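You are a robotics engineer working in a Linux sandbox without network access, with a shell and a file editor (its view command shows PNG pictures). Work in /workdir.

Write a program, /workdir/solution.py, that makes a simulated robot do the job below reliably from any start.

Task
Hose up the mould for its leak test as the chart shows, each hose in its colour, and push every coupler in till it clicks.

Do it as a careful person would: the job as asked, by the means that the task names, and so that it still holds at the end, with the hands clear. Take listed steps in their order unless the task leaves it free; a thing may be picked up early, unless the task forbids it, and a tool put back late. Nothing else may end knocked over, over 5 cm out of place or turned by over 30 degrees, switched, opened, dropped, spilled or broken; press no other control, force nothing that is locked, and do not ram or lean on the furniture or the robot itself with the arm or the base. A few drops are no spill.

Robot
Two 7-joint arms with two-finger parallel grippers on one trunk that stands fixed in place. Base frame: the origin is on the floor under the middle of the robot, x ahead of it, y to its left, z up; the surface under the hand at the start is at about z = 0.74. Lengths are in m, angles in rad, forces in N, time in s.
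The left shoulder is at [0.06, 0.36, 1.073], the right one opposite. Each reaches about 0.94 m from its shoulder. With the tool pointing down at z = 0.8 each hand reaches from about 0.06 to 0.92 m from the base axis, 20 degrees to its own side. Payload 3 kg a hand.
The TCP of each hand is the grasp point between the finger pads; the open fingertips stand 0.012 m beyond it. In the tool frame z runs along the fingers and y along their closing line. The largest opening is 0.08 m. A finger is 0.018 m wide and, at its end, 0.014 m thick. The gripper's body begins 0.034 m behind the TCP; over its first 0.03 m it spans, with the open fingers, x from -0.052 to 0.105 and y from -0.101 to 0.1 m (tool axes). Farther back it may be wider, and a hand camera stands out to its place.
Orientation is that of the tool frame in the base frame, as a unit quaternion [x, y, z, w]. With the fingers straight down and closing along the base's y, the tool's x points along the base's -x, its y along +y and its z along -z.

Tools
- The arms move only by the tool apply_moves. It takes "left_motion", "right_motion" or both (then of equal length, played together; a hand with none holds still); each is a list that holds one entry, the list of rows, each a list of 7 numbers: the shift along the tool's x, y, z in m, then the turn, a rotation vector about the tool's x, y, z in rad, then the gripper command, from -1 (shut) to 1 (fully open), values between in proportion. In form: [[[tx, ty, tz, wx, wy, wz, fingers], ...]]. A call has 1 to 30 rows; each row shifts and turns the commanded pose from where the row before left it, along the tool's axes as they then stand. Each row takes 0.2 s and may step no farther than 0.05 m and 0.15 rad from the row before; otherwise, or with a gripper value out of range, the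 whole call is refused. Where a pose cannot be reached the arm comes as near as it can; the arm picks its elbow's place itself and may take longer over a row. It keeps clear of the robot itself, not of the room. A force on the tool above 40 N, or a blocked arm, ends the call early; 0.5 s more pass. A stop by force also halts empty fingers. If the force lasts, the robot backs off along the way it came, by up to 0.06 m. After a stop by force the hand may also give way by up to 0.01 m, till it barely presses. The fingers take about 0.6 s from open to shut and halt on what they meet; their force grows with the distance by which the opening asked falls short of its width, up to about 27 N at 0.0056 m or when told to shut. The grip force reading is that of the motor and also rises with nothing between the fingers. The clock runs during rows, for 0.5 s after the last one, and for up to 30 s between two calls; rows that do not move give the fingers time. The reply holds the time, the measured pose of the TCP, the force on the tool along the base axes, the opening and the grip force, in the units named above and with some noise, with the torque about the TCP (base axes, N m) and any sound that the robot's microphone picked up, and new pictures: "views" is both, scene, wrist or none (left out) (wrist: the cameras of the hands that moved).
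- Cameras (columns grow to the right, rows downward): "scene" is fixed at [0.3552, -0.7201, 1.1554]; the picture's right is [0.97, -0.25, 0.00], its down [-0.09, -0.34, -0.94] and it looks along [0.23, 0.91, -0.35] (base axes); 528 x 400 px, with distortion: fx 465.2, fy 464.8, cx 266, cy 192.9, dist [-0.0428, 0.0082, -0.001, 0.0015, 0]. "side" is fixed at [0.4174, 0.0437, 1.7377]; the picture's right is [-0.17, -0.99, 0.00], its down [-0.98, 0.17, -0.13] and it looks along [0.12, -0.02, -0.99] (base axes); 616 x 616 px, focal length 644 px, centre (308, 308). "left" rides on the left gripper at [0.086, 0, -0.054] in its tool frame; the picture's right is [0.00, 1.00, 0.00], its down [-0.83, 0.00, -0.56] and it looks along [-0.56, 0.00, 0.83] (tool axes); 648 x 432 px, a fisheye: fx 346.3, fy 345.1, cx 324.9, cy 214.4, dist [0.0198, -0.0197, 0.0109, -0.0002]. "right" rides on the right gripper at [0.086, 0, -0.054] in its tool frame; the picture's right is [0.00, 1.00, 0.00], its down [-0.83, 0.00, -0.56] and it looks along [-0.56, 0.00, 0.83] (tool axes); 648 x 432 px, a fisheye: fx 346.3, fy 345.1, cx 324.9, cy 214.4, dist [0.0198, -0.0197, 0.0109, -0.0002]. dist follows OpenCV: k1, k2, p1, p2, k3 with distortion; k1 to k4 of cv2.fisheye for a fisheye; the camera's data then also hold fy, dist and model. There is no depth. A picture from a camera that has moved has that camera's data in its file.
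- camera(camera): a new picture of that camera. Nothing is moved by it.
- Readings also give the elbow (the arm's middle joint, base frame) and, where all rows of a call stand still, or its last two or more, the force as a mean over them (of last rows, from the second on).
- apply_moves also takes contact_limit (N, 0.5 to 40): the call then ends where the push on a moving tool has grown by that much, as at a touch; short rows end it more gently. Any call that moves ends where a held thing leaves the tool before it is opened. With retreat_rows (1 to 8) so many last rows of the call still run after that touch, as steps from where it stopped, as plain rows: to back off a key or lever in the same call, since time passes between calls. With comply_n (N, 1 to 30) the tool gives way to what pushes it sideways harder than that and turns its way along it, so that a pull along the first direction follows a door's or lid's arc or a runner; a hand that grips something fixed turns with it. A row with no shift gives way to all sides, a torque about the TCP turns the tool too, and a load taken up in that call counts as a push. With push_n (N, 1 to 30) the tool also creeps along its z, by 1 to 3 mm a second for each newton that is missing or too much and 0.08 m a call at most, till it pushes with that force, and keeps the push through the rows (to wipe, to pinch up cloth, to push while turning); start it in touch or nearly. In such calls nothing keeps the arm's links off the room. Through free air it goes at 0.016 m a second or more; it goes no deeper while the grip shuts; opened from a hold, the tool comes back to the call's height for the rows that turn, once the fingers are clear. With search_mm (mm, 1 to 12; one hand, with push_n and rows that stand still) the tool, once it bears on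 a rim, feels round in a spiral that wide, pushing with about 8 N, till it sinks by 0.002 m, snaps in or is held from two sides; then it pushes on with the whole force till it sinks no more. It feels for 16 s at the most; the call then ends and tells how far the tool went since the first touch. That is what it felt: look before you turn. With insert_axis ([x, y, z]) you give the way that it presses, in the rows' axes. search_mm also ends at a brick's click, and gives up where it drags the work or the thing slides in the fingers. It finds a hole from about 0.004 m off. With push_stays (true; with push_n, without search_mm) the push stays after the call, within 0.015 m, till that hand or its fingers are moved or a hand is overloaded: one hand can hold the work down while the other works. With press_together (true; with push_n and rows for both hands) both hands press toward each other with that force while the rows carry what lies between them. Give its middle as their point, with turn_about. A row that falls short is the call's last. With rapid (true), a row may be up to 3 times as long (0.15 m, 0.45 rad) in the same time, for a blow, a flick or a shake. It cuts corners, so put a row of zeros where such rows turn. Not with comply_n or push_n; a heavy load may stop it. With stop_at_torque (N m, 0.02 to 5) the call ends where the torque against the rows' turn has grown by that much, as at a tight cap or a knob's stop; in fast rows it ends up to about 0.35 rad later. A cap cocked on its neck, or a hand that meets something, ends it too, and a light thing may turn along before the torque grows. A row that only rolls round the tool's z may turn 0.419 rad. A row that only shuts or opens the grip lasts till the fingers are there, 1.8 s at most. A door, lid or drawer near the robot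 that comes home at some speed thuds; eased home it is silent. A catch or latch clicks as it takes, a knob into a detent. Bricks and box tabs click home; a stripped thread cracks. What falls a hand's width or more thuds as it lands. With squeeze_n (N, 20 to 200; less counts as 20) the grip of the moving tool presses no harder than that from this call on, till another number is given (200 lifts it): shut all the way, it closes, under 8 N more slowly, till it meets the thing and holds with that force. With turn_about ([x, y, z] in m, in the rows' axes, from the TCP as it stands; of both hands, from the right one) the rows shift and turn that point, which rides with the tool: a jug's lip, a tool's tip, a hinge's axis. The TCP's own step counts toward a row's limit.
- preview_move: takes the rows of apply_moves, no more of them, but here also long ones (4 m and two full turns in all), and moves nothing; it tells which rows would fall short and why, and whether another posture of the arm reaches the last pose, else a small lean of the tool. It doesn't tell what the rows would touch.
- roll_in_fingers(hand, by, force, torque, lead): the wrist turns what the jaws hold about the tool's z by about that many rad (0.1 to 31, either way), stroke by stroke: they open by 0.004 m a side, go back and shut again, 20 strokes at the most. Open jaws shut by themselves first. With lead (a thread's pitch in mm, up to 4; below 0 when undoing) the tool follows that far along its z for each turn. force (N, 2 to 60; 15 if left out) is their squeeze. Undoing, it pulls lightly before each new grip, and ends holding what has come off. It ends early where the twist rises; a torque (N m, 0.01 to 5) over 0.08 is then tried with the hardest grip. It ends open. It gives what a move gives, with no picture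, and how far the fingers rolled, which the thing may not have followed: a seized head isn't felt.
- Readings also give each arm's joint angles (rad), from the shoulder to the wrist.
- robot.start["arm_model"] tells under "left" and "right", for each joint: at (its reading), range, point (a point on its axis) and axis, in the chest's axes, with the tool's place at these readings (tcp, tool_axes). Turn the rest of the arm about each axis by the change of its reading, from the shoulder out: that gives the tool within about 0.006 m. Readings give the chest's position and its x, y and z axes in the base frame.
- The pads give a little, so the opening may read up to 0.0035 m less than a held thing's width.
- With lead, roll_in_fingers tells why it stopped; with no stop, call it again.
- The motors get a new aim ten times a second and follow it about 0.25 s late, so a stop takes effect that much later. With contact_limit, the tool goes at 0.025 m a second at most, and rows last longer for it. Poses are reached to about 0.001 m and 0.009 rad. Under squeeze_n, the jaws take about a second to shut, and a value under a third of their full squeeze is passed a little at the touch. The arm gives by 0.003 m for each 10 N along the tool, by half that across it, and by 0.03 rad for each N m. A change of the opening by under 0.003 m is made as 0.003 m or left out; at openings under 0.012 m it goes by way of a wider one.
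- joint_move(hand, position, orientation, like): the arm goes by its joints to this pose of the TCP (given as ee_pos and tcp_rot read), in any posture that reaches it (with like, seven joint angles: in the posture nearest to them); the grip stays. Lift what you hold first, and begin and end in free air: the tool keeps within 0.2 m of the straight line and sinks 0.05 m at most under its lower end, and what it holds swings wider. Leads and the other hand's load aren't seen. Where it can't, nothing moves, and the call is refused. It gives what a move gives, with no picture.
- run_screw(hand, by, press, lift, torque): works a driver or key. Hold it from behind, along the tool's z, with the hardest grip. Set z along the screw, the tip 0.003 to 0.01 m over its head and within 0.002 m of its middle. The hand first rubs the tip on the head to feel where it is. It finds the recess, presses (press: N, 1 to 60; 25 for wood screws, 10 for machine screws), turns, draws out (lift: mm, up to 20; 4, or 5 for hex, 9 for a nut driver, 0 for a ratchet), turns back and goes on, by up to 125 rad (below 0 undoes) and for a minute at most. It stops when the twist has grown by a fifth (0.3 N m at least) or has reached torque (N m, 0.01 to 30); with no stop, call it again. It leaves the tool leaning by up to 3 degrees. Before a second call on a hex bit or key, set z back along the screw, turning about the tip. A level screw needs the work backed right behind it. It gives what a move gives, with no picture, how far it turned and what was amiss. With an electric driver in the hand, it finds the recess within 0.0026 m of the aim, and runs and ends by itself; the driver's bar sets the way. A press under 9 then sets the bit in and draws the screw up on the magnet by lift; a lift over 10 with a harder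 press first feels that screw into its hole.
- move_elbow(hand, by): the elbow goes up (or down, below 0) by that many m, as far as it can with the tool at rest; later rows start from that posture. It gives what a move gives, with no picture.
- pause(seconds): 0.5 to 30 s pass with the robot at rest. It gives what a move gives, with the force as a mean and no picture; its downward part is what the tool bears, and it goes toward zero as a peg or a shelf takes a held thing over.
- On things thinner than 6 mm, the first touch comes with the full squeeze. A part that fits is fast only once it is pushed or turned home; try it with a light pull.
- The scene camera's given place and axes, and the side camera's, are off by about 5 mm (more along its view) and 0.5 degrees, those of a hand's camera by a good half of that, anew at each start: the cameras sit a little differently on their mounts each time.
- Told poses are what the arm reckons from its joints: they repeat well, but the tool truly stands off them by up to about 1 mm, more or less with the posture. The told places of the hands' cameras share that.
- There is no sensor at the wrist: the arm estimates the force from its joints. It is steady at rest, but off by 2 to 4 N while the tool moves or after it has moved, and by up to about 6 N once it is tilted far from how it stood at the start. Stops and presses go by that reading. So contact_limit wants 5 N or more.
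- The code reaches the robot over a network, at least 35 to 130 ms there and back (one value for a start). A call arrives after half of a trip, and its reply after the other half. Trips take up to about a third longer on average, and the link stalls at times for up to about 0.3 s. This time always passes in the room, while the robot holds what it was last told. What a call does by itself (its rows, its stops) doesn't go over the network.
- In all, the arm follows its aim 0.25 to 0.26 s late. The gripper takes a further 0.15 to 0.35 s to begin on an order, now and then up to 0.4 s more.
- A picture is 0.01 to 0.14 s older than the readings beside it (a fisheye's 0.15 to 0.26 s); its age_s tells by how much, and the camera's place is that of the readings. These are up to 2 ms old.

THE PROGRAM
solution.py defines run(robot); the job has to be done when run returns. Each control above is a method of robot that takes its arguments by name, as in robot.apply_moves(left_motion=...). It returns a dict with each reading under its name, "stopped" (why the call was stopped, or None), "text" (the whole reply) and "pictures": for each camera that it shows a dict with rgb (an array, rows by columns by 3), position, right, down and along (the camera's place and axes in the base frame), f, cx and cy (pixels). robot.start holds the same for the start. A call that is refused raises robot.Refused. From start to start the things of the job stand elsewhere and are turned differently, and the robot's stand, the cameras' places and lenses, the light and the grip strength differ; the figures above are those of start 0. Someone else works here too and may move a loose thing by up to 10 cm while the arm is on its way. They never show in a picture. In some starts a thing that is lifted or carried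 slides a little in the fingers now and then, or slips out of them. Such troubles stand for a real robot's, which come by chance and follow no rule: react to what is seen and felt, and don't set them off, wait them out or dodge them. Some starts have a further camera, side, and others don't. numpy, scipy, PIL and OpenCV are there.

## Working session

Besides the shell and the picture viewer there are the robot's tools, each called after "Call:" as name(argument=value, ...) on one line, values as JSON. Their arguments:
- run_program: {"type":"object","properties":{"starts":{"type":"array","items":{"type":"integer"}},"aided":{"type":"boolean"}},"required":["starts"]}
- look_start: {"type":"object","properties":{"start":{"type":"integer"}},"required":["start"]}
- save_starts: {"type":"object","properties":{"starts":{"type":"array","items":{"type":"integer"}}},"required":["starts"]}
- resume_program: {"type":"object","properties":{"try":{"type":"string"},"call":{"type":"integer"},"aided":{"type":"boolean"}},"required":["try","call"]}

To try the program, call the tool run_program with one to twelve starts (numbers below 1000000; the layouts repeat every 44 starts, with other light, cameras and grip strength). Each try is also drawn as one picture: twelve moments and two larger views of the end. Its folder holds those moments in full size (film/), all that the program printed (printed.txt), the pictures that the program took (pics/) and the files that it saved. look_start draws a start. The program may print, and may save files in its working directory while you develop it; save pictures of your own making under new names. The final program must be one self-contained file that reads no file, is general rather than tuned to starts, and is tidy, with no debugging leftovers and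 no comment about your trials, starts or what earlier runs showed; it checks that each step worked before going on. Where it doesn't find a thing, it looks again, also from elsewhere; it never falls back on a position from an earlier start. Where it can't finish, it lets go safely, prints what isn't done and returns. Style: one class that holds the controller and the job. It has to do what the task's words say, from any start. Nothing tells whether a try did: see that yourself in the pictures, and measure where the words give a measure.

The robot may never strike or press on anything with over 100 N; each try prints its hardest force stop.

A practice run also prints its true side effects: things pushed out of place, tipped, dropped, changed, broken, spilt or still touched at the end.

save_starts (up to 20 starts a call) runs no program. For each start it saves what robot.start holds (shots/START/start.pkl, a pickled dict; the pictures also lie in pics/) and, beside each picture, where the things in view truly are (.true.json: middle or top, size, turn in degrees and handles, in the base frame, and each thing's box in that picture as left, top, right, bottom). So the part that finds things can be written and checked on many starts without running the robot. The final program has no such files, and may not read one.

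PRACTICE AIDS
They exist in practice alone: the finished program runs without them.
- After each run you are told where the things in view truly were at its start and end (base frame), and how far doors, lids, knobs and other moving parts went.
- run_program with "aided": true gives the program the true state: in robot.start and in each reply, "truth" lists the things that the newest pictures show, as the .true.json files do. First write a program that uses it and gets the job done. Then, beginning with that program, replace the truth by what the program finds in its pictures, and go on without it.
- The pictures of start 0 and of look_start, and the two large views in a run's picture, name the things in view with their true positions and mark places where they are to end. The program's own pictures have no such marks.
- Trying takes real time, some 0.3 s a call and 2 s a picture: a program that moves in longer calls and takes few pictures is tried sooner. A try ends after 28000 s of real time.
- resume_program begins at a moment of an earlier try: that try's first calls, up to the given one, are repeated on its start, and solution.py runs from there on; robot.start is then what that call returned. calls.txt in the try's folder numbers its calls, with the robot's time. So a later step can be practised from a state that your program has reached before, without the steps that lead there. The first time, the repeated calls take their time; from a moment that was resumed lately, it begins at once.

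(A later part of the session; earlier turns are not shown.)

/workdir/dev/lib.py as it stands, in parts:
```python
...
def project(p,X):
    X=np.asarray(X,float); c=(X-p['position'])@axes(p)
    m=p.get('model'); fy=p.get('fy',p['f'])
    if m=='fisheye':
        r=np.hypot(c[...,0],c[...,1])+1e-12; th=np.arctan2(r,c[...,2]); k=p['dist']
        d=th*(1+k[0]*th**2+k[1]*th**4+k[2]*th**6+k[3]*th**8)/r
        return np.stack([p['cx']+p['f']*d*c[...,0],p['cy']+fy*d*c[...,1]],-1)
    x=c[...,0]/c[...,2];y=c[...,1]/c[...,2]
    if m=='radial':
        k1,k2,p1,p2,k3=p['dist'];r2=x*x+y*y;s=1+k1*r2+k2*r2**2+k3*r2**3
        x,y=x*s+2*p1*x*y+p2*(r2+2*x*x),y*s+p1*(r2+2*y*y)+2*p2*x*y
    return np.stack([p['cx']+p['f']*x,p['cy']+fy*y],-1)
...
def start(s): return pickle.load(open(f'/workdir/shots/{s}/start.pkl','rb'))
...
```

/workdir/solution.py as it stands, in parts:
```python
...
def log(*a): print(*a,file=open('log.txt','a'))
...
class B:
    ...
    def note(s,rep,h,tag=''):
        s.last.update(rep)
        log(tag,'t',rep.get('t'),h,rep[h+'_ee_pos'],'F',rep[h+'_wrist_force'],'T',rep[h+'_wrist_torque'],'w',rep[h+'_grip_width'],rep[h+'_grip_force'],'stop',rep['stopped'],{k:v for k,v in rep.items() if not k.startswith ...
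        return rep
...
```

View /workdir/tmp/a.png

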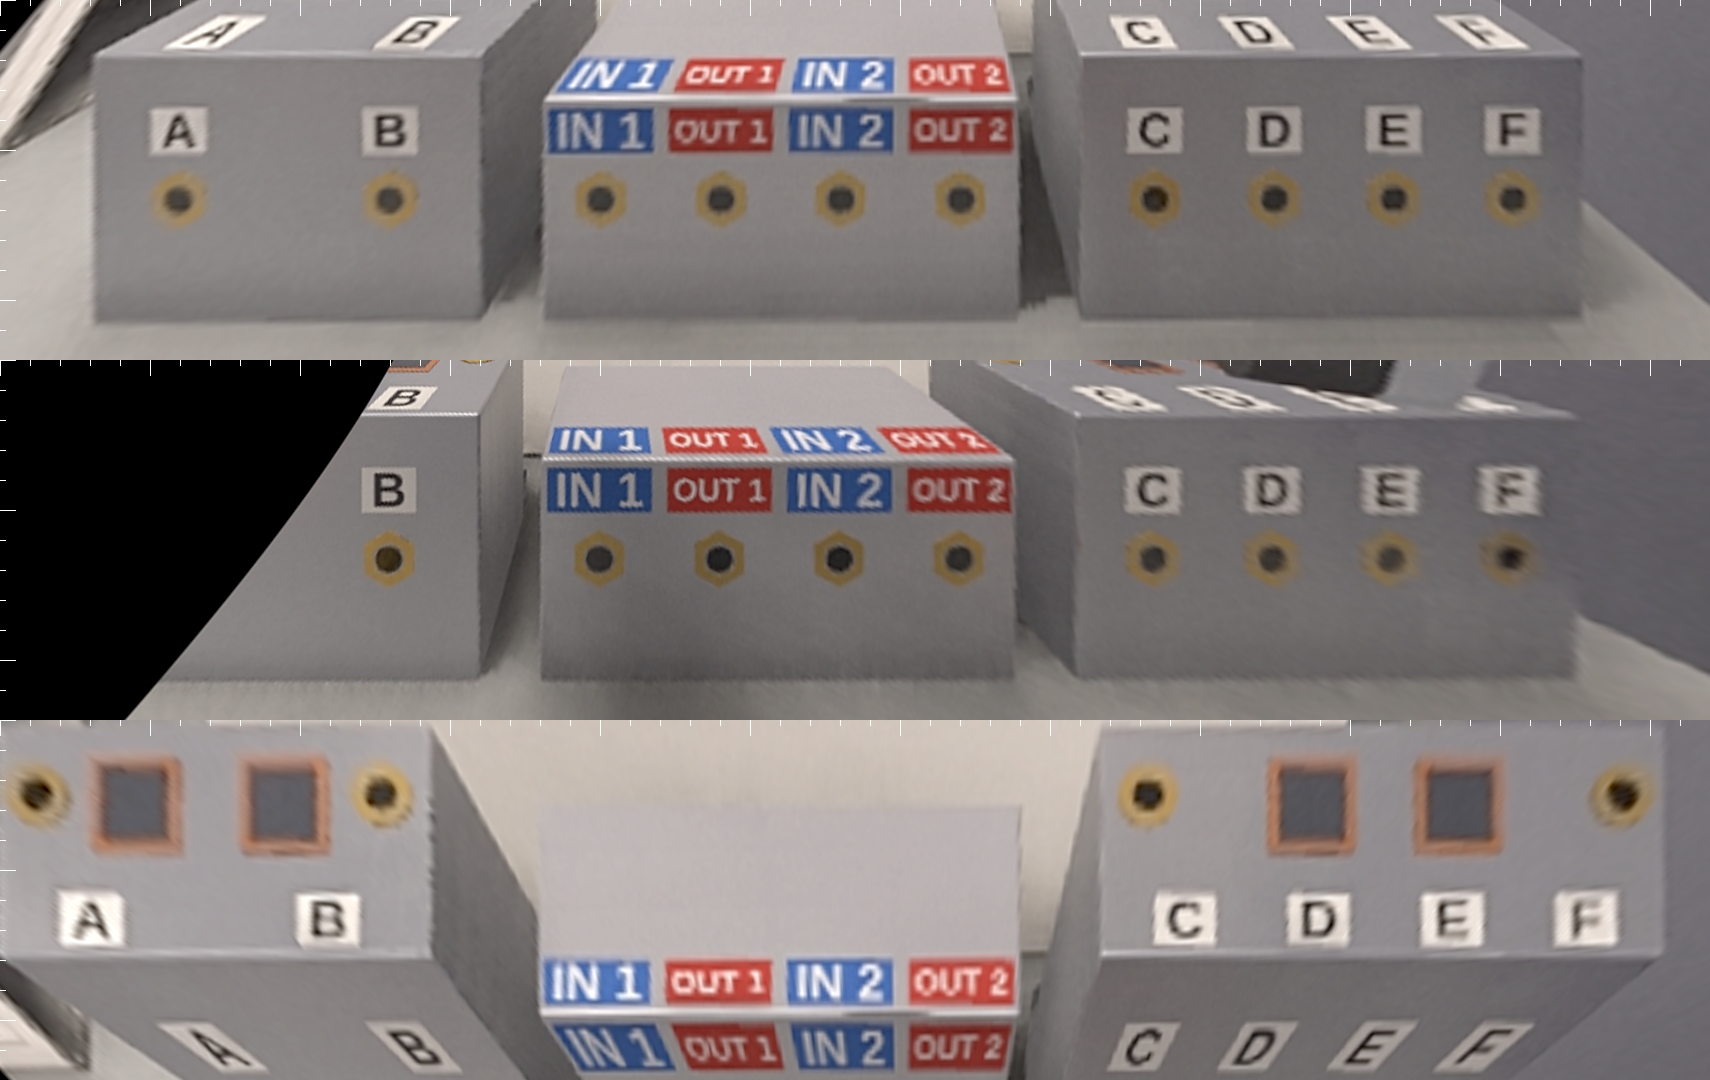

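```bash
mkdir -p /workdir/src; cd /workdir; cat > src/00_head.py <<'EOF'
"""Hose up the mould for its leak test.

All planning is done in the rig frame: its origin lies on the table in the plane of the port faces,
x points into the blocks, y to the left and z up. Lengths are in m, angles in rad, forces in N.
"""
from types import SimpleNamespace

import cv2
import numpy as np
from scipy.optimize import least_squares
from scipy.spatial import cKDTree
from scipy.spatial.transform import Rotation

# The chart: colour of each hose and the two ports that it joins, the left one first.
CHART = (("blue", "A", "IN 1"), ("red", "B", "OUT 1"), ("blue", "IN 2", "C"),
         ("black", "D", "E"), ("red", "OUT 2", "F"))

# The rig: place of each port along the faces, and the blocks as (right end, left end, height).
PORTS = {"A": 0.21, "B": 0.14, "IN 1": 0.07, "OUT 1": 0.03, "IN 2": -0.01, "OUT 2": -0.05,
         "C": -0.115, "D": -0.155, "E": -0.195, "F": -0.235}
PORT_HEIGHT = 0.042
LABEL_HEIGHT = 0.068
BLOCKS = ((0.11, 0.24, 0.09), (-0.07, 0.09, 0.076), (-0.26, -0.09, 0.09))
TABLE_LEVEL = 0.74

# A coupler, along its axis from its middle toward its tip.
REAR, SLEEVE_REAR, SLEEVE_FRONT, COLLAR_FRONT, TIP = -0.028, -0.018, 0.004, 0.012, 0.028
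SLEEVE_RADIUS, FERRULE_RADIUS, NIPPLE_RADIUS, HOSE_RADIUS = 0.008, 0.005, 0.004, 0.0033

HANDS = {"left": 1.0, "right": -1.0}
CAMERA_IN_TOOL = np.array([0.086, 0.0, -0.054])
CAMERA_DIP = 0.974
X, Y, Z = np.eye(3)


def turn(vector):
    return Rotation.from_rotvec(vector).as_matrix()


def unit(vectors):
    return vectors / (np.linalg.norm(vectors, axis=-1, keepdims=True) + 1e-12)


def heading(yaw, pitch=0.0):
    """Unit vectors with that yaw that rise by that pitch."""
    yaw, pitch = np.broadcast_arrays(yaw, pitch)
    return np.stack([np.cos(yaw) * np.cos(pitch), np.sin(yaw) * np.cos(pitch), np.sin(pitch)], -1)


def tool_axes(yaw=0.0, tilt=0.0, roll=0.0):
    """Axes of a tool that points down, its camera behind it and its fingertips tilted forward."""
    return turn(yaw * Z) @ turn(roll * X) @ turn(-tilt * Y) @ np.diag([-1.0, 1.0, -1.0])


class HoseJob:
    """Controls both arms and does the job."""

EOF
cat > src/10_init.py <<'EOF'
    def __init__(self, robot):
        self.robot = robot
        self.reading = dict(robot.start)
        self.opening = {hand: 0.08 for hand in HANDS}
        self.frame = {hand: (TABLE_LEVEL * Z, np.eye(3)) for hand in HANDS}
        self.mount = {hand: np.zeros(6) for hand in HANDS}
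        self.aim = {hand: self.base_pose(hand) for hand in HANDS}

EOF
cat > src/20_move.py <<'EOF'
    # ------------------------------------------------------------------ moving

    def base_pose(self, hand):
        return (np.array(self.reading[hand + "_ee_pos"], float),
                Rotation.from_quat(self.reading[hand + "_tcp_rot"]).as_matrix())

    def pose(self, hand):
        """Measured place and axes of the tool in the rig frame."""
        (origin, axes), (place, tool) = self.frame[hand], self.base_pose(hand)
        return (place - origin) @ axes, axes.T @ tool

    def force(self, hand):
        return np.array(self.reading[hand + "_wrist_force"], float) @ self.frame[hand][1]

    def width(self, hand):
        return self.reading[hand + "_grip_width"]

    def send(self, hand, rows, **options):
        """Plays rows of (shift, turn) with the hand's present opening and keeps track of its aim."""
        fingers = float(np.clip(self.opening[hand] / 0.04 - 1.0, -1.0, 1.0))
        motion = [[[*map(float, row), fingers] for row in rows]]
        reply = self.robot.apply_moves(**{hand + "_motion": motion}, **options)
        self.reading.update(reply)
        place, tool = self.aim[hand]
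        for row in np.array(rows, float):
            place, tool = place + tool @ row[:3], tool @ turn(row[3:])
        self.aim[hand] = place, tool
        if reply["stopped"] or "push_n" in options:
            self.aim[hand] = self.base_pose(hand)
        return reply

    def rows_to(self, hand, way, step):
        """Rows that take the hand's aim through the poses of a way given in the rig frame."""
        (origin, axes), (place, tool) = self.frame[hand], self.aim[hand]
        rows = []
        for goal, goal_tool in way:
            shift = origin + axes @ goal - place
            spin = Rotation.from_matrix(tool.T @ axes @ goal_tool).as_rotvec()
            count = int(np.ceil(max(np.linalg.norm(shift) / step,
                                    np.linalg.norm(spin) / min(0.14, 7 * step), 1e-9)))
            for _ in range(count):
                rows.append([*(shift @ tool / count), *(spin / count)])
                tool = tool @ turn(spin / count)
            place = place + shift
        return rows

    def move(self, hand, way, step=0.045, rest=0, **options):
        """Goes through the poses of a way; the reply tells whether something stopped it."""
        rows = self.rows_to(hand, way, step) + [[0.0] * 6] * rest
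        views = options.pop("views", "none")
        for first in range(0, len(rows), 30):
            last = first + 30 >= len(rows)
            reply = self.send(hand, rows[first:first + 30], views=views if last else "none", **options)
            if reply["stopped"]:
                break
        return reply

    def free_move(self, hand, way, **options):
        """A move that begins in free air, where the hand stands on its aim."""
        (place, tool), (aim, aim_tool) = self.base_pose(hand), self.aim[hand]
        if np.linalg.norm(place - aim) > 0.002 or Rotation.from_matrix(tool.T @ aim_tool).magnitude() > 0.02:
            self.aim[hand] = place, tool
        return self.move(hand, way, **options)

    def set_fingers(self, hand, opening, **options):
        self.opening[hand] = opening
        return self.send(hand, [[0.0] * 6], **options)

EOF
cat > src/30_camera.py <<'EOF'
    # ------------------------------------------------------------------ cameras

    def look(self, hand, eye, target, yaw=0.0, roll=0.0):
        """Takes a picture with the hand's camera at the eye point, dipped toward the target."""
        sight = np.subtract(target, eye)
        dip = np.arctan2(-sight[2], sight @ heading(yaw))
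        tool = tool_axes(yaw, CAMERA_DIP - dip, roll)
        reply = self.free_move(hand, [(eye - tool @ CAMERA_IN_TOOL, tool)], rest=2, views="wrist")
        return self.view(hand, reply)

    def view(self, hand, reply):
        """The hand's picture in a reply, with its colour maps."""
        picture = reply["pictures"][hand]
        told = np.array([picture["right"], picture["down"], picture["along"]], float).T
        smooth = cv2.GaussianBlur(picture["rgb"].astype(np.float32), (0, 0), 0.6)
        logs = np.log(smooth + 8.0)
        warm, cold = logs[..., 0] - logs[..., 1], logs[..., 2] - logs[..., 1]
        view = SimpleNamespace(
            hand=hand, picture=picture, smooth=smooth, opening=self.width(hand),
            warm=warm - np.median(warm), cold=cold - np.median(cold),
            told=(np.array(picture["position"], float), Rotation.from_matrix(told).as_matrix()))
        return self.place_view(view, self.mount[hand], self.frame[hand])

    @staticmethod
    def place_view(view, mount, frame):
        """Sets the camera's pose in the rig frame from its told pose and its error on the mount."""
        (place, axes), (origin, rig) = view.told, frame
        view.eye = (place + axes @ mount[:3] - origin) @ rig
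        view.axes = rig.T @ axes @ turn(mount[3:])
        return view

    @staticmethod
    def project(view, points):
        """Columns and rows of points in a fisheye picture, and the pixels that a metre spans there."""
        lens = view.picture
        local = (points - view.eye) @ view.axes
        across = np.hypot(local[..., 0], local[..., 1]) + 1e-12
        angle = np.minimum(np.arctan2(across, local[..., 2]), 1.4)
        k1, k2, k3, k4 = lens["dist"]
        square = angle * angle
        gain = angle * (1 + square * (k1 + square * (k2 + square * (k3 + square * k4)))) / across
        return (lens["cx"] + lens["f"] * gain * local[..., 0], lens["cy"] + lens["fy"] * gain * local[..., 1],
                lens["f"] / np.hypot(across, local[..., 2]))

    @staticmethod
    def pixels(image, columns, rows, outside=0.0):
        """Values of an image at pixel places of any shape."""
        count, pad = columns.size, -columns.size % 512
        places = [np.pad(v.ravel().astype(np.float32), (0, pad)).reshape(-1, 512) for v in (columns, rows)]
        values = cv2.remap(image, *places, cv2.INTER_LINEAR, borderValue=(outside,) * 4)
        return values.reshape(count + pad, -1)[:count].reshape(columns.shape + image.shape[2:])

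    def sample(self, view, image, points, outside=0.0):
        return self.pixels(image, *self.project(view, points)[:2], outside)

EOF
cat > src/40_rig.py <<'EOF'
    # ------------------------------------------------------------------ finding the rig

    def rough_rig(self, views):
        """The rig's frame from the manifold's coloured labels and the brass rings, within a centimetre."""
        cell = 0.002
        ahead, aside = np.meshgrid(np.arange(0.45, 1.0, cell), np.arange(-0.55, 0.55, cell), indexing="ij")
        grid = np.stack([ahead, aside, 0 * ahead], -1)
        around = heading(np.pi / 2, np.arange(8) * np.pi / 4)
        rings = blue = red = 0.0
        for view in views:
            ring, outer = (np.array([self.sample(view, -view.cold, grid + PORT_HEIGHT * Z + radius * way)
                                     for way in around]) for radius in (0.0068, 0.014))
            middle = self.sample(view, -view.cold, grid + PORT_HEIGHT * Z)
            rise = np.sort(ring, 0)[:5].mean(0) - np.maximum(middle, np.sort(outer, 0)[4:].mean(0))
            rings = np.maximum(rings, np.clip(rise / 0.15, 0, 1))
            labels = grid + LABEL_HEIGHT * Z
            blue = np.maximum(blue, np.clip(self.sample(view, view.cold - view.warm, labels) / 0.5, 0, 1))
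            red = np.maximum(red, np.clip(self.sample(view, view.warm, labels) / 0.4 - 0.5, 0, 1))
        rings = cv2.GaussianBlur(cv2.dilate(rings, np.ones((7, 7), np.uint8)), (0, 0), 1.5)
        labels = cv2.blur(blue - red, (13, 13))
        marks = [(rings, 1.0, offset) for offset in PORTS.values()]
        marks += [(labels, 3.0 if name.startswith("IN") else -3.0, offset)
                  for name, offset in PORTS.items() if name.startswith(("IN", "OUT"))]
        best = None
        for yaw in np.radians(np.arange(-30.0, 30.5)):
            score = sum(weight * cv2.warpAffine(
                image, np.float32([[1, 0, -offset * np.cos(yaw) / cell], [0, 1, offset * np.sin(yaw) / cell]]),
                image.shape[::-1]) for image, weight, offset in marks)
            peak = np.unravel_index(score.argmax(), score.shape)
            if best is None or score[peak] > best[0]:
                best = score[peak], grid[peak] + TABLE_LEVEL * Z, turn(yaw * Z)
        return best[1:]

    def spot_port(self, view, name, reach):
        """Pixel of a port's middle if its ring shows within reach of where it should be, else None."""
        cell, half = 0.0004, 28
        middle = np.array([0.0, PORTS[name], PORT_HEIGHT])
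        if unit(middle - view.eye)[0] < 0.45:
            return None
        steps = np.arange(-half - int(reach / cell), half + int(reach / cell) + 1) * cell
        patch = middle + steps[None, :, None] * Y + steps[:, None, None] * Z
        columns, rows, _ = self.project(view, patch)
        if np.isnan(self.pixels(view.cold, columns, rows, np.nan)).any():
            return None
        radius = np.hypot(*np.mgrid[-half:half + 1, -half:half + 1]) * cell
        ring = cv2.GaussianBlur(((radius > 0.005) & (radius < 0.009)).astype(np.float32), (0, 0), 1.5)
        bore = cv2.GaussianBlur((radius > 0.0045).astype(np.float32), (0, 0), 1.5)
        ring_match = cv2.matchTemplate(self.pixels(-view.cold, columns, rows), ring, cv2.TM_CCOEFF_NORMED)
        bore_match = cv2.matchTemplate(self.pixels(view.smooth[..., 0], columns, rows), bore, cv2.TM_CCOEFF_NORMED)
        score = ring_match + bore_match
        row, column = np.unravel_index(score.argmax(), score.shape)
        if min(row, column) == 0 or max(row, column) == len(score) - 1:
            return None
        if ring_match[row, column] < 0.6 or bore_match[row, column] < 0.5:
            return None
        found = patch[row + half, column + half].copy()
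        for axis, (low, top, high) in ((1, score[row, column - 1:column + 2]), (2, score[row - 1:row + 2, column])):
            found[axis] += cell * 0.5 * (low - high) / (low - 2 * top + high)
        return np.array(self.project(view, found)[:2])

    def fit_rig(self, hand, views):
        """Fits the rig's frame and the camera's error on its mount to the ports; tells how many fit."""
        def frame_of(values):
            return values[:3], turn(values[3:6])

        def misses(values):
            found = []
            for view, ports, seen in sightings:
                self.place_view(view, values[6:], frame_of(values))
                found.append(np.stack(self.project(view, ports)[:2], -1) - seen)
            return np.concatenate(found)

        def residuals(values):
            level = [(values[2] - TABLE_LEVEL) / 0.003, values[3] / 0.002, values[4] / 0.0002]
            return np.r_[misses(values).ravel(), level, values[6:9] / 0.006, values[9:] / 0.008]

        origin, axes = self.frame[hand]
        values = np.r_[origin, Rotation.from_matrix(axes).as_rotvec(), self.mount[hand]]
        for reach in (0.016, 0.005):
            sightings = []
            for view in views:
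                self.place_view(view, values[6:], frame_of(values))
                seen = {name: self.spot_port(view, name, reach) for name in PORTS}
                names = [name for name in PORTS if seen[name] is not None]
                if names:
                    sightings.append((view, np.array([[0.0, PORTS[name], PORT_HEIGHT] for name in names]),
                                      np.array([seen[name] for name in names])))
            if not sightings:
                return 0
            values = least_squares(residuals, values, loss="soft_l1", x_scale=0.001).x
        self.frame[hand], self.mount[hand] = frame_of(values), values[6:]
        return int((np.linalg.norm(misses(values), axis=1) < 1.5).sum())

EOF
cat > dev/build.py <<'EOF'
import glob,sys
src=''.join(open(f).read() for f in sorted(glob.glob('/workdir/src/*.py')))
open('/workdir/dev/job.py','w').write(src)
if len(sys.argv)>1:
    extra=''.join('\n\n'+open(f'/workdir/dev/{n}.py').read() for n in sys.argv[1:] if n!='final')
    open('/workdir/solution.py','w').write(src+extra)
EOF
cd dev; python3 build.py; cat > t_cal.py <<'EOF'
from lib import *
from job import *
import time
np.set_printoptions(precision=2,suppress=True,linewidth=170)
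class R: start=start(0)
for h in HANDS:
  P=[pickle.load(open(f,'rb')) for f in sorted(glob.glob(f'../runs/006_start0/{h}*.pkl'))]
  for sub in (range(14),range(7),range(7,14),[0,1,2,3,6],[7,8,9,10,13],[0,1,2,3],[7,8,9,10],[0,1,4,5,6],[7,8,11,12,13]):
    j=HoseJob(R);V=[j.view(h,{'pictures':{h:P[k]}}) for k in sub];t=time.time()
    j.frame[h]=j.rough_rig(V[:1]);f0=j.frame[h][0];n=j.fit_rig(h,V)
    o,a=j.frame[h];pt=o+a@[0,.1*HANDS[h],PORT_HEIGHT]
    print(h,len(sub),n,f0*1e3,pt*1e3,np.degrees(Rotation.from_matrix(a).as_rotvec()),j.mount[h][:3]*1e3,np.degrees(j.mount[h][3:]),'%.1f'%(time.time()-t))
EOF
python3 t_cal.py; python3 - <<'EOF'
from lib import *
from job import *
np.set_printoptions(precision=3,suppress=True,linewidth=170)
out=[]
for s in range(44):
    class R: start=start(s)
    j=HoseJob(R);o,a=j.rough_rig([j.view(h,R.start) for h in HANDS]);out.append('%d: %.3f %.3f %.0f'%(s,o[0],o[1],np.degrees(np.arctan2(a[1,0],a[0,0]))))
print(' | '.join(out))
EOF
```

```text
left 14 102 [692.  -2. 740.] [690.26 100.58 781.1 ] [-0.01 -0.    0.07] [ 1.25 -1.18  1.47] [-0.21  0.03  0.11] 1.3
left 7 44 [692.  -2. 740.] [690.1  100.33 780.86] [ 0.02 -0.   -0.06] [ 1.25 -1.15  1.53] [-0.15 -0.05  0.22] 0.9
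left 7 58 [692.  -2. 740.] [690.38 100.92 781.31] [0.02 0.   0.05] [ 1.55 -1.01  1.42] [-0.21  0.04  0.14] 0.9
left 5 31 [692.  -2. 740.] [690.16 100.46 781.14] [ 0.01 -0.   -0.07] [ 1.25 -0.77  1.36] [-0.1   0.    0.22] 1.1
left 5 42 [692.  -2. 740.] [690.4  101.04 781.55] [0.   0.   0.07] [ 1.6  -0.73  1.27] [-0.19  0.06  0.11] 0.8
left 4 25 [692.  -2. 740.] [690.13 100.48 781.86] [-0.    0.   -0.08] [1.54 0.06 0.92] [-0.04 -0.05  0.2 ] 0.7
left 4 33 [692.  -2. 740.] [690.41 101.08 781.99] [-0.   -0.    0.05] [ 1.62 -0.24  0.97] [-0.16  0.06  0.11] 0.9
left 5 33 [692.  -2. 740.] [689.87  99.82 781.  ] [0.   0.   0.02] [ 0.72 -1.23  1.36] [-0.13 -0.04  0.15] 0.7
left 5 44 [692.  -2. 740.] [690.27 100.59 781.32] [0.01 0.   0.09] [ 1.3  -1.09  1.43] [-0.22  0.04  0.11] 0.9
right 14 111 [700.   6. 740.] [690.35 -99.6  783.46] [0.05 0.   0.16] [-1.49 -2.57  9.79] [ 0.18  0.12 -0.23] 1.3
right 7 53 [700.   6. 740.] [690.49 -99.23 783.4 ] [0.05 0.   0.03] [-0.76 -2.59  9.92] [ 0.18  0.02 -0.13] 0.9
right 7 59 [698.   0. 740.] [690.26 -99.76 783.49] [0.07 0.   0.17] [-1.77 -2.71  9.63] [ 0.14  0.16 -0.23] 1.2
right 5 38 [700.   6. 740.] [690.43 -98.89 783.64] [-0.   -0.    0.29] [-0.79 -2.22  9.71] [ 0.23  0.12 -0.38] 0.7
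right 5 42 [698.   0. 740.] [690.29 -99.69 783.17] [0.06 0.   0.23] [-1.89 -2.87  9.79] [ 0.17  0.21 -0.29] 1.0
right 4 30 [700.   6. 740.] [690.53 -98.84 782.47] [0.01 0.   0.22] [-0.62 -3.57 10.51] [ 0.13  0.08 -0.31] 0.7
right 4 33 [698.   0. 740.] [690.39 -99.75 782.86] [0.02 0.   0.3 ] [-2.09 -3.26 10.01] [ 0.15  0.26 -0.36] 0.8
right 5 40 [700.   6. 740.] [ 689.71 -100.13  783.15] [0.01 0.   0.1 ] [-1.63 -3.06  9.52] [ 0.22  0.02 -0.22] 0.9
right 5 45 [698.   0. 740.] [690.38 -99.92 783.5 ] [0.05 0.   0.19] [-1.9  -2.7   9.72] [ 0.13  0.15 -0.25] 0.9
0: 0.696 0.000 1 | 1: 0.748 0.100 -1 | 2: 0.794 -0.056 0 | 3: 0.790 -0.004 -1 | 4: 0.740 0.102 1 | 5: 0.744 0.048 -4 | 6: 0.700 0.096 -4 | 7: 0.792 0.052 0 | 8: 0.794 0.052 0 | 9: 0.786 0.046 0 | 10: 0.742 0.052 3 | 11: 0.744 -0.102 0 | 12: 0.790 -0.102 0 | 13: 0.794 0.096 -1 | 14: 0.696 -0.004 -1 | 15: 0.788 0.004 1 | 16: 0.692 0.000 1 | 17: 0.650 -0.004 0 | 18: 0.742 0.002 2 | 19: 0.644 0.048 0 | 20: 0.792 0.050 -1 | 21: 0.748 -0.100 0 | 22: 0.796 -0.106 0 | 23: 0.752 0.104 -4 | 24: 0.708 0.050 0 | 25: 0.742 0.048 -2 | 26: 0.642 -0.050 -1 | 27: 0.742 -0.104 0 | 28: 0.786 0.102 0 | 29: 0.648 0.002 0 | 30: 0.700 0.052 0 | 31: 0.700 0.004 0 | 32: 0.692 0.000 1 | 33: 0.692 -0.104 1 | 34: 0.744 -0.046 0 | 35: 0.644 0.100 0 | 36: 0.748 -0.102 -2 | 37: 0.696 -0.002 -1 | 38: 0.744 -0.106 -2 | 39: 0.790 -0.050 -1 | 40: 0.646 -0.050 0 | 41: 0.646 0.000 3 | 42: 0.740 -0.100 1 | 43: 0.646 0.050 -2
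```

```bash
cd /workdir; df -h . | tail -1; cat >> src/40_rig.py <<'EOF'
    def find_rig(self):
        """Finds the rig with both hands' cameras and calibrates each of them on its ports."""
        for back, height, aside in ((0.40, 0.26, 0.2), (0.46, 0.32, 0.25), (0.34, 0.24, 0.3)):
            views = []
            for hand, side in HANDS.items():
                self.frame[hand], self.mount[hand] = (TABLE_LEVEL * Z, np.eye(3)), np.zeros(6)
                eye = np.array([back, side * aside, height])
                views.append(self.look(hand, eye, [back + 0.3, eye[1], PORT_HEIGHT]))
            rough = self.rough_rig(views)
            self.frame = {hand: rough for hand in HANDS}
            if sum(self.fit_rig(view.hand, [view]) for view in views) >= 6:
                for hand in HANDS:
                    self.park(hand)
                if all(self.calibrate(hand) for hand in HANDS):
                    return True
        return False

    def calibrate(self, hand):
        """Looks at the ports from several sides; true if the fit explains enough of them."""
        origin, axes = self.frame[hand]
        middle = HANDS[hand] * 0.12 - 0.5 * (origin @ axes)[1]
        views = []
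        for back, aside, height, yaw, roll, aim in (
                (0.19, 0.0, 0.24, 0.0, 0.0, 0.04), (0.16, 0.1, 0.19, -0.55, 0.0, 0.04),
                (0.17, 0.0, 0.20, 0.0, -0.4, 0.04), (0.17, 0.0, 0.14, 0.0, 0.0, 0.04),
                (0.17, 0.0, 0.20, 0.0, 0.4, 0.04), (0.16, -0.1, 0.19, 0.55, 0.0, 0.04),
                (0.15, 0.0, 0.19, 0.0, 0.0, -0.02)):
            eye = np.array([-back, middle + aside, height])
            views.append(self.look(hand, eye, [0.0, middle, aim], yaw, roll))
        self.park(hand)
        return self.fit_rig(hand, views) >= 25

EOF
cat >> src/20_move.py <<'EOF'
    def park(self, hand):
        """Takes the hand up and out to its own side."""
        origin, axes = self.frame[hand]
        place, tool = self.pose(hand)
        spot = (np.array([0.45, HANDS[hand] * 0.42, TABLE_LEVEL + 0.28]) - origin) @ axes
        raised = np.array([place[0], place[1], max(place[2], 0.15)])
        self.free_move(hand, [(raised, tool), (spot, tool_axes())])

EOF
cat > dev/spy.py <<'EOF'
import pickle, time
np.set_printoptions(precision=4, suppress=True, linewidth=170)
_LOG = open('log.txt', 'w'); _REC = open('views.pkl', 'wb')
def log(*a): print(*a, file=_LOG, flush=True)
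class Spy(HoseJob):
    calls = 0; tag = ''; truth = None
    def send(self, hand, rows, **options):
        r = super().send(hand, rows, **options); self.calls += 1
        if r.get('truth'): self.truth = r['truth']
        extra = {k: v for k, v in r.items() if not k.startswith(('left', 'right', 'chest')) and k not in ('t', 'text', 'pictures', 'stopped', 'truth')}
        log(' ', self.calls, 't=%.0f' % r['t'], self.tag, hand[0], (self.pose(hand)[0] * 1e3).round(1), 'F', self.force(hand).round(1), 'w', self.width(hand), r[hand + '_grip_force'], {k: v for k, v in options.items() if k != 'views'} or '', r['stopped'] or '', extra or '')
        return r
    def view(self, hand, reply):
        v = super().view(hand, reply)
        p = {k: x for k, x in v.picture.items() if k != 'rgb'}
        pickle.dump(dict(call=self.calls, tag=self.tag, hand=hand, picture=p, frame=self.frame[hand], mount=self.mount[hand], reading={k: x for k, x in self.reading.items() if k.startswith(hand)}, truth=reply.get('truth')), _REC); _REC.flush()
        return v
EOF
cat > dev/e4.py <<'EOF'
TILT=np.radians(10)
class E(Spy):
    def survey(self,h,y):
        self.tag='survey';T={}
        for eye,t in (([-.20,y+.09,.20],-.13),([-.28,y,.25],-.17),([-.20,y-.09,.20],-.13)):
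            self.look(h,np.array(eye),[t,eye[1],0])
    def hoses(self,h):
        T=self.truth;o,a=self.frame[h];H=[]
        for t in T:
            if t['name'].endswith(' hose'):H.append([t['name'][:-5]])
            elif 'coupler' in t['name']:
                yaw=np.radians(t['yaw']+90);p=np.radians(90-t['tilt']);u=heading(yaw,p)
                if u[0]<-.3:u=-u
                H[-1].append((((np.array(t['centre'])-o)@a),u@a))
        return H
    def plug(self,h,c,u,port,off):
        yaw=np.clip(np.arctan2(u[1],u[0]),-1,1)
        if c[0]>-.08:yaw=np.clip(yaw,-.25,.25)
        R=tool_axes(yaw,TILT);g=c-.009*u+.0065*Z
        self.tag='over';self.opening[h]=.03
        self.view(h,self.free_move(h,[(g+.07*Z,R)],rest=2,views='wrist'))
        self.tag='down';self.free_move(h,[(g+.03*Z,R)]);self.move(h,[(g,R)],step=.01,contact_limit=10)
        self.tag='shut';self.view(h,self.set_fingers(h,0,views='wrist'))
        p,R=self.pose(h);tip=(c+TIP*u-p)@R;tip[1]=0
        self.tag='carry';R2=tool_axes(0,TILT);goal=np.array([-.006,PORTS[port],PORT_HEIGHT])+off-R2@tip
        up=p+.05*Z;up[0]=min(up[0],goal[0]-.01)
        self.move(h,[(up,R),(goal+[-.01,0,.015],R2),(goal,R2)],step=.02)
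        self.tag='front';self.view(h,self.free_move(h,[(goal,R2)],rest=2,views='wrist'))
        log('offset',off,'goal',goal*1e3)
        self.tag='touch';r=self.move(h,[(goal+.015*X,R2)],step=.005,contact_limit=6)
        self.tag='push';r=self.send(h,[[0.]*6]*5,push_n=23,search_mm=6,insert_axis=list(map(float,X@R2)),views='wrist');self.view(h,r)
        self.tag='open';self.set_fingers(h,.026);p,_=self.pose(h)
        self.free_move(h,[(p+[-.005,0,.07],R2)]);self.opening[h]=.08
def run(robot):
    j=E(robot);j.tag='cal';log(j.find_rig(),j.frame,j.mount)
    offs=[[0,0,0],[0,.002,0],[0,0,.002],[0,0,-.002],[0,0,.004],[0,-.003,0],[0,0,-.004],[0,0,0],[0,0,0],[0,0,0]];k=0;prev=None
    for col,a,b in (CHART[3],CHART[4],CHART[2],CHART[0],CHART[1]):
        mid=(PORTS[a]+PORTS[b])/2;first=None
        for port in (a,b):
            h='left' if PORTS[port]+j.frame['left'][0][1]>0 else 'right'
            if prev and prev!=h:j.park(prev)
            prev=h;j.survey(h,mid)
            H=[x for x in j.hoses(h) if x[0]==col and len(x)==3];log(port,H)
            seated=lambda c:c[0][2]>.036 and c[0][0]>-.02
            if port==a:
                H=[x for x in H if not seated(x[1]) and not seated(x[2])];x=min(H,key=lambda x:abs(x[1][0][1]+x[2][0][1]-2*mid));c=max(x[1:],key=lambda c:c[0][1])
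            else:
                H=[x for x in H if any(seated(c) and abs(c[0][1]-PORTS[a])<.005 for c in x[1:])]
                if not H:continue
                c=[c for c in H[0][1:] if not seated(c)][0]
            j.plug(h,*c,port,np.array(offs[k]));k+=1
    j.survey(h,.1);j.park(h)
EOF
python3 dev/build.py spy e4
```

```text
/dev/vda        252G  1.8G   80G   3% /
```

Call:
run_program(starts=[0], aided=true)

```text
start 0: the program ran to its end; ended at 321 s after 145 calls; force stops 5, the hardest at 46 N; side effects: none; picture: runs/008_start0/film.png
truly, at the start (base frame, m): blue hose middle [0.473, 0.055, 0.744]; blue coupler middle [0.582, 0.033, 0.748], turned -112.0 degrees; blue coupler middle [0.566, -0.006, 0.748], turned -112.0 degrees; blue hose middle [0.524, 0.149, 0.744]; blue coupler middle [0.635, 0.161, 0.748], turned -94.0 degrees; blue coupler middle [0.632, 0.119, 0.748], turned -94.0 degrees; red hose middle [0.491, 0.279, 0.744]; red coupler middle [0.599, 0.254, 0.748], turned -114.0 degrees; red coupler middle [0.582, 0.216, 0.748], turned -114.0 degrees; red hose middle [0.528, -0.144, 0.744]; red coupler middle [0.629, -0.098, 0.748], turned -76.0 degrees; red coupler middle [0.639, -0.139, 0.748], turned -76.0 degrees; black hose middle [0.467, -0.225, 0.744]; black coupler middle [0.558, -0.182, 0.748], turned -77.0 degrees; black coupler middle [0.567, -0.223, 0.748], turned -77.0 degrees; guide bush middle [0.62, 0.38, 0.753], turned -90.0 degrees
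truly, at the end (base frame, m): blue hose middle [0.551, -0.026, 0.744]; blue coupler middle [0.662, -0.015, 0.748], turned -97.0 degrees; blue coupler middle [0.657, -0.066, 0.748], turned -100.0 degrees; blue hose middle [0.575, 0.141, 0.764]; blue coupler middle [0.678, 0.21, 0.782], turned -89.0 degrees; blue coupler middle [0.678, 0.07, 0.782], turned -91.0 degrees; red hose middle [0.569, 0.098, 0.767]; red coupler middle [0.671, 0.138, 0.781], turned -87.0 degrees; red coupler middle [0.666, 0.135, 0.749], turned -52.0 degrees; red hose middle [0.564, -0.07, 0.755]; red coupler middle [0.678, -0.05, 0.782], turned -90.0 degrees; red coupler middle [0.658, -0.14, 0.748], turned -113.0 degrees; black hose middle [0.572, -0.177, 0.753]; black coupler middle [0.671, -0.154, 0.781], turned -91.0 degrees; black coupler middle [0.66, -0.233, 0.748], turned -108.0 degrees; copper insert middle [0.475, 0.47, 0.75], turned -78.0 degrees
```

```bash
cd /workdir; grep -v -E " (cal|survey|over|open) |^[A-Z]" runs/008_start0/log.txt | cut -c1-330 | sed "s/'insert_axis': \[[^]]*\]//; s/{'push_n': 23, 'search_mm': 6, }//; s/{'contact_limit': [0-9]*}/CL/" | head -90
```

```text
       [ 0.0009,  1.    , -0.0002],
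       [ 0.    ,  0.0002,  1.    ]])), 'right': (array([0.6899, 0.0013, 0.7417]), array([[ 1.    , -0.0034, -0.    ],
       [ 0.0034,  1.    ,  0.0001],
       [-0.    , -0.0001,  1.    ]]))} {'left': array([ 0.0013, -0.0011,  0.0009, -0.0029, -0.0002,  0.0025]), 'right': array([-0.0006, -0.0027,  0.0095,  0.0015,  0.0011, -0.0055])}
  25 t=51 down r [-141.4 -185.5   43. ] F [ 0.2 -0.2 -0.9] w 0.0304 0.0   
  26 t=53 down r [-141.4 -185.    18.6] F [ 0.7 -0.4  2.5] w 0.0304 0.1 CL stopped in row 4 (right hand): the force on the tool changed by as much as was asked; the commanded pose now lies on the row's line, as far along as the tool got {'stopped in row 4 (right hand)': "the force on the tool changed by as muc
  27 t=54 shut r [-141.3 -184.2   18.5] F [0.7 1.2 2.9] w 0.0144 27.0   
  28 t=56 carry r [ -42.5 -155.    53.2] F [-0.1  0.1 -0.5] w 0.0144 27.2   
  29 t=57 front r [ -42.8 -155.3   53. ] F [-0.3 -0.1 -0.3] w 0.0144 26.8   
offset [0 0 0] goal [ -42.8042 -155.       54.1638]
  30 t=59 touch r [ -31.1 -154.9   52.8] F [2.6 0.5 0.1] w 0.0144 26.9 CL stopped in row 3 (right hand): the force on the tool changed by as much as was asked; the commanded pose now lies on the row's line, as far along as the tool got {'stopped in row 3 (right hand)': "the force on the tool changed by as much 
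  31 t=76 push r [ -23.9 -154.5   53.8] F [-13.5  -3.6   2.7] w 0.0144 26.6   {'the right tool went since the first touch': [0.0032, 0.0005, 0.001]}
  38 t=86 down r [ -38.5 -231.1   43.5] F [0.6 0.7 0.1] w 0.0296 0.0   
  39 t=87 down r [ -38.6 -231.8   36.6] F [ 0.3 -2.   1.4] w 0.0296 0.1 CL stopped in row 2 (right hand): the force on the tool changed by as much as was asked; the commanded pose now lies on the row's line, as far along as the tool got {'stopped in row 2 (right hand)': "the force on the tool changed by as muc
  40 t=89 shut r [ -38.6 -231.7   37.1] F [ 0.4 -1.5  1. ] w 0.0 21.5   
  41 t=90 carry r [ -41.7 -192.4   71.1] F [ 1.  -0.2 -1. ] w 0.0 21.5   
  42 t=92 front r [ -41.7 -192.5   71.4] F [ 0.8  0.4 -0.9] w 0.0 21.4   
offset [0.    0.002 0.   ] goal [ -42.0585 -193.       72.4361]
  43 t=93 touch r [ -26.1 -192.4   71.3] F [ 1.4  0.1 -0.7] w 0.0 20.9 CL  
  44 t=100 push r [ -11.5 -193.3   73.2] F [ 0.8 -0.5 -0.6] w 0.0 0.9  stopped in row 5 (right hand): the force on the tool passed its limit at 40 N (the readings are from after the stop); the commanded pose is now the measured one {'th
  51 t=110 down r [ -70.8 -101.8   42.3] F [ 1.1 -0.  -0.5] w 0.0304 0.2   {'stops so far': '1, the hardest at 40 N'}
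  52 t=112 down r [ -70.7 -101.5   12.4] F [ 0.6 -0.3  0.8] w 0.0304 0.1 CL  {'stops so far': '1, the hardest at 40 N'}
  53 t=113 shut r [ -70.7 -101.4   12.4] F [ 0.6 -0.1  0.9] w 0.0148 27.2   {'stops so far': '1, the hardest at 40 N'}
  54 t=115 carry r [-42.6 -50.4  49.9] F [-0.7 -0.3 -1.2] w 0.0148 27.2   {'stops so far': '1, the hardest at 40 N'}
  55 t=116 front r [-42.6 -50.3  49.9] F [-0.7 -0.2 -1.1] w 0.0148 27.6   {'stops so far': '1, the hardest at 40 N'}
offset [0.    0.    0.002] goal [-42.7616 -50.      49.9228]
  56 t=118 touch r [-37.6 -50.3  49.6] F [ 1.6  0.1 -0.3] w 0.0148 27.1 CL stopped in row 3 (right hand): the force on the tool changed by as much as was asked; the commanded pose now lies on the row's line, as far along as the tool got {'stops so far': '1, the hardest at 40 N', 'stopped in row 3 (right hand)':
  57 t=130 push r [-19.2 -49.3  47.3] F [-0.3  0.2 -0.6] w 0.0148 26.5  stopped in row 5 (right hand): it sank and bears again, or is held from two sides; the commanded pose is now the measured one {'the right tool went since the first 
  64 t=140 down r [ -44.  -134.3   53.3] F [-2.3 -0.9  4. ] w 0.0302 1.1  stopped in row 1 (right hand): the force on the tool passed its limit at 40 N (the readings are from after the stop); the commanded pose is now the measured one {'stops so far': '2, the hardest at 40 N', 'stopped in row 1 (right hand)': 'the force on the t
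  65 t=141 down r [ -44.1 -134.1   53.8] F [-0.5 -0.2  2.6] w 0.03 0.4 CL stopped in row 2 (right hand): the force on the tool changed by as much as was asked; the commanded pose now lies on the row's line, as far along as the tool got {'stops so far': '2, the hardest at 40 N', 'stopped in row 2 (right hand)':
  66 t=142 shut r [ -44.8 -134.3   52.3] F [-2.8 -0.9  0.1] w 0.0 20.8   {'stops so far': '2, the hardest at 40 N'}
  67 t=145 carry r [ -42.3 -235.4   84.5] F [1.3 1.2 0. ] w 0.0 20.5   {'stops so far': '2, the hardest at 40 N'}
  68 t=146 front r [ -42.5 -235.8   84.2] F [ 1.1  1.2 -0.1] w 0.0 20.6   {'stops so far': '2, the hardest at 40 N'}
offset [ 0.     0.    -0.002] goal [ -42.9025 -235.       85.9965]
  69 t=147 touch r [ -27.7 -235.6   84.2] F [ 0.   0.  -0.5] w 0.0 21.1 CL  {'stops so far': '2, the hardest at 40 N'}
  70 t=158 push r [ -11.6 -236.1   87.9] F [ 1.4 -1.3 -0.4] w 0.0 0.0  stopped in row 5 (right hand): the force on the tool passed its limit at 40 N (the readings are from after the stop); the commanded pose is now the measured one {'th
  77 t=168 down r [-115.3   35.6   43.8] F [ 1.  -0.  -0.4] w 0.0298 0.0   {'stops so far': '3, the hardest at 40 N'}
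  78 t=170 down r [-115.2   35.3   13.9] F [ 1.7  1.  -0.1] w 0.0298 0.2 CL  {'stops so far': '3, the hardest at 40 N'}
  79 t=172 shut r [-115.2   35.2   13.7] F [ 1.6  0.8 -0.2] w 0.0148 26.9   {'stops so far': '3, the hardest at 40 N'}
  80 t=174 carry r [-41.3 -10.3  54.3] F [ 1.2  0.6 -0.6] w 0.0148 26.8   {'stops so far': '3, the hardest at 40 N'}
  81 t=175 front r [-41.3 -10.2  54.1] F [ 1.6  0.5 -1. ] w 0.0148 27.3   {'stops so far': '3, the hardest at 40 N'}
offset [0.    0.    0.004] goal [-42.0318 -10.      53.3528]
  82 t=176 touch r [-35.4  -9.7  55. ] F [ 0.7  0.6 -0.7] w 0.0148 26.9 CL stopped in row 3 (right hand): the force on the tool changed by as much as was asked; the commanded pose now lies on the row's line, as far along as the tool got {'stops so far': '3, the hardest at 40 N', 'stopped in row 3 (right hand)':
  83 t=193 push r [-34.3 -11.7  60.4] F [-7.7  3.9 -0.9] w 0.0148 26.8   {'the right tool went since the first touch': [0.0011, -0.0021, 0.0059], 'stops so far': '3, the hardest at 40 N'}
  94 t=211 down l [-64.  160.5  44.8] F [ 1.7  0.4 -0.5] w 0.0304 0.1   {'stops so far': '3, the hardest at 40 N'}
  95 t=213 down l [-63.6 160.6  15.4] F [1.2 0.7 1.1] w 0.0304 0.0 CL  {'stops so far': '3, the hardest at 40 N'}
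  96 t=214 shut l [-63.7 160.7  15.4] F [0.7 0.6 0.7] w 0.0148 27.5   {'stops so far': '3, the hardest at 40 N'}
  97 t=216 carry l [-43.2 205.8  48.7] F [ 1.1  0.8 -0.2] w 0.0148 27.1   {'stops so far': '3, the hardest at 40 N'}
  98 t=217 front l [-43.4 205.6  48.9] F [ 0.5  0.9 -0. ] w 0.0148 26.9   {'stops so far': '3, the hardest at 40 N'}
offset [ 0.    -0.003  0.   ] goal [-42.9294 207.      49.1149]
  99 t=218 touch l [-36.6 206.7  48.7] F [ 0.5  0.9 -0.5] w 0.0148 27.1 CL stopped in row 3 (left hand): the force on the tool changed by as much as was asked; the commanded pose now lies on the row's line, as far along as the tool got {'stops so far': '3, the hardest at 40 N', 'stopped in row 3 (left hand)': "
  100 t=224 push l [-19.4 210.2  49.2] F [-0.3  1.1 -1. ] w 0.0148 26.8  stopped in row 5 (left hand): it sank and bears again, or is held from two sides; the commanded pose is now the measured one {'the left tool went since the first t
  107 t=234 down l [-48.9 118.   45.7] F [-0.2 -1.1  0.8] w 0.0302 0.1   {'stops so far': '3, the hardest at 40 N'}
  108 t=235 down l [-49.3 118.5  14.8] F [0.9 0.5 0.7] w 0.0302 0.1 CL  {'stops so far': '3, the hardest at 40 N'}
  109 t=237 shut l [-49.4 118.4  15.3] F [ 0.6 -0.6  1.1] w 0.0146 26.4   {'stops so far': '3, the hardest at 40 N'}
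  110 t=239 carry l [-41.6  69.7  45.1] F [1.4 1.5 0.5] w 0.0146 27.3   {'stops so far': '3, the hardest at 40 N'}
  111 t=240 front l [-41.3  70.1  44.8] F [ 0.9  0.9 -0.7] w 0.0146 26.8   {'stops so far': '3, the hardest at 40 N'}
offset [ 0.     0.    -0.004] goal [-41.591   70.      44.7715]
  112 t=241 touch l [-36.6  69.9  44.3] F [0.8 1.3 0.7] w 0.0146 26.8 CL stopped in row 3 (left hand): the force on the tool changed by as much as was asked; the commanded pose now lies on the row's line, as far along as the tool got {'stops so far': '3, the hardest at 40 N', 'stopped in row 3 (left hand)': "th
  113 t=255 push l [-20.3  70.2  50.1] F [-2.4 -0.8 -0.1] w 0.0146 26.5  stopped in row 5 (left hand): it sank and bears again, or is held from two sides; the commanded pose is now the measured one {'the left tool went since the first t
  120 t=266 down l [-98.5 257.   44.5] F [1.9 0.6 0.5] w 0.03 0.1   {'stops so far': '3, the hardest at 40 N'}
  121 t=267 down l [-99.2 257.1  14.8] F [0.8 0.9 0.9] w 0.03 0.1 CL  {'stops so far': '3, the hardest at 40 N'}
  122 t=268 shut l [-99.2 257.2  14.8] F [0.7 0.8 0.8] w 0.0148 26.9   {'stops so far': '3, the hardest at 40 N'}
  123 t=271 carry l [-43.  139.4  48.3] F [ 0.7 -0.  -0.6] w 0.0148 26.9   {'stops so far': '3, the hardest at 40 N'}
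  124 t=272 front l [-43.2 139.7  48.1] F [ 0.2 -0.  -0.9] w 0.0148 26.9   {'stops so far': '3, the hardest at 40 N'}
offset [0 0 0] goal [-43.1623 140.      48.32  ]
  125 t=274 touch l [-36.3 139.6  47.8] F [ 1.4  0.8 -0.2] w 0.0148 27.6 CL stopped in row 3 (left hand): the force on the tool changed by as much as was asked; the commanded pose now lies on the row's line, as far along as the tool got {'stops so far': '3, the hardest at 40 N', 'stopped in row 3 (left hand)': 
  126 t=278 push l [-19.4 140.4  49.5] F [-0.3  0.8  0.4] w 0.0148 26.9  stopped in row 5 (left hand): it sank and bears again, or is held from two sides; the commanded pose is now the measured one {'the left tool went since the first t
  133 t=287 down l [-33.1 144.4  44.8] F [0.8 0.9 0.6] w 0.0304 0.0   {'stops so far': '3, the hardest at 40 N'}
  134 t=289 down l [-32.7 144.7  39.4] F [1.8 1.5 0.6] w 0.0304 0.1 CL stopped in row 2 (left hand): the force on the tool changed by as much as was asked; the commanded pose now lies on the row's line, as far along as the tool got {'stops so far': '3, the hardest at 40 N', 'stopped in row 2 (left hand)': "the
  135 t=290 shut l [-33.2 140.4  40.1] F [ 3.  -7.1  0.9] w 0.0158 27.1   {'stops so far': '3, the hardest at 40 N'}
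  136 t=291 carry l [-49.8 140.7  67.6] F [ 13.5   0.1 -14.2] w 0.0056 26.6  stopped in row 5 (left hand): the force on the tool passed its limit at 40 N (the readings are from after the stop); the commanded pose is now the measured one {'stops so far': '4, the hardest at 40 N', 'stopped in row 5 (left hand)': 'the force on the 
  137 t=292 front l [-47.  124.4  61.4] F [-2.5 12.4 -1.4] w 0.0054 27.4  stopped in row 3 (left hand): the force on the tool passed its limit at 46 N (the readings are from after the stop); the commanded pose is now the measured one {'stops so far': '5, the hardest at 46 N', 'stopped in row 3 (left hand)': 'the force on the too
offset [0 0 0] goal [-42.3186  30.      73.6122]
  138 t=293 touch l [-48.  126.3  61.7] F [-0.3  6.9 -0.9] w 0.0054 27.0 CL stopped in row 2 (left hand): the force on the tool changed by as much as was asked; the commanded pose now lies on the row's line, as far along as the tool got {'stops so far': '5, the hardest at 46 N', 'stopped in row 2 (left hand)': 
  139 t=310 push l [-47.2 127.1  62.7] F [-6.7  1.5  1.4] w 0.0056 27.1   {'the left tool went since the first touch': [0.0008, 0.001, 0.0003], 'stops so far': '5, the hardest at 46 N'}
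```

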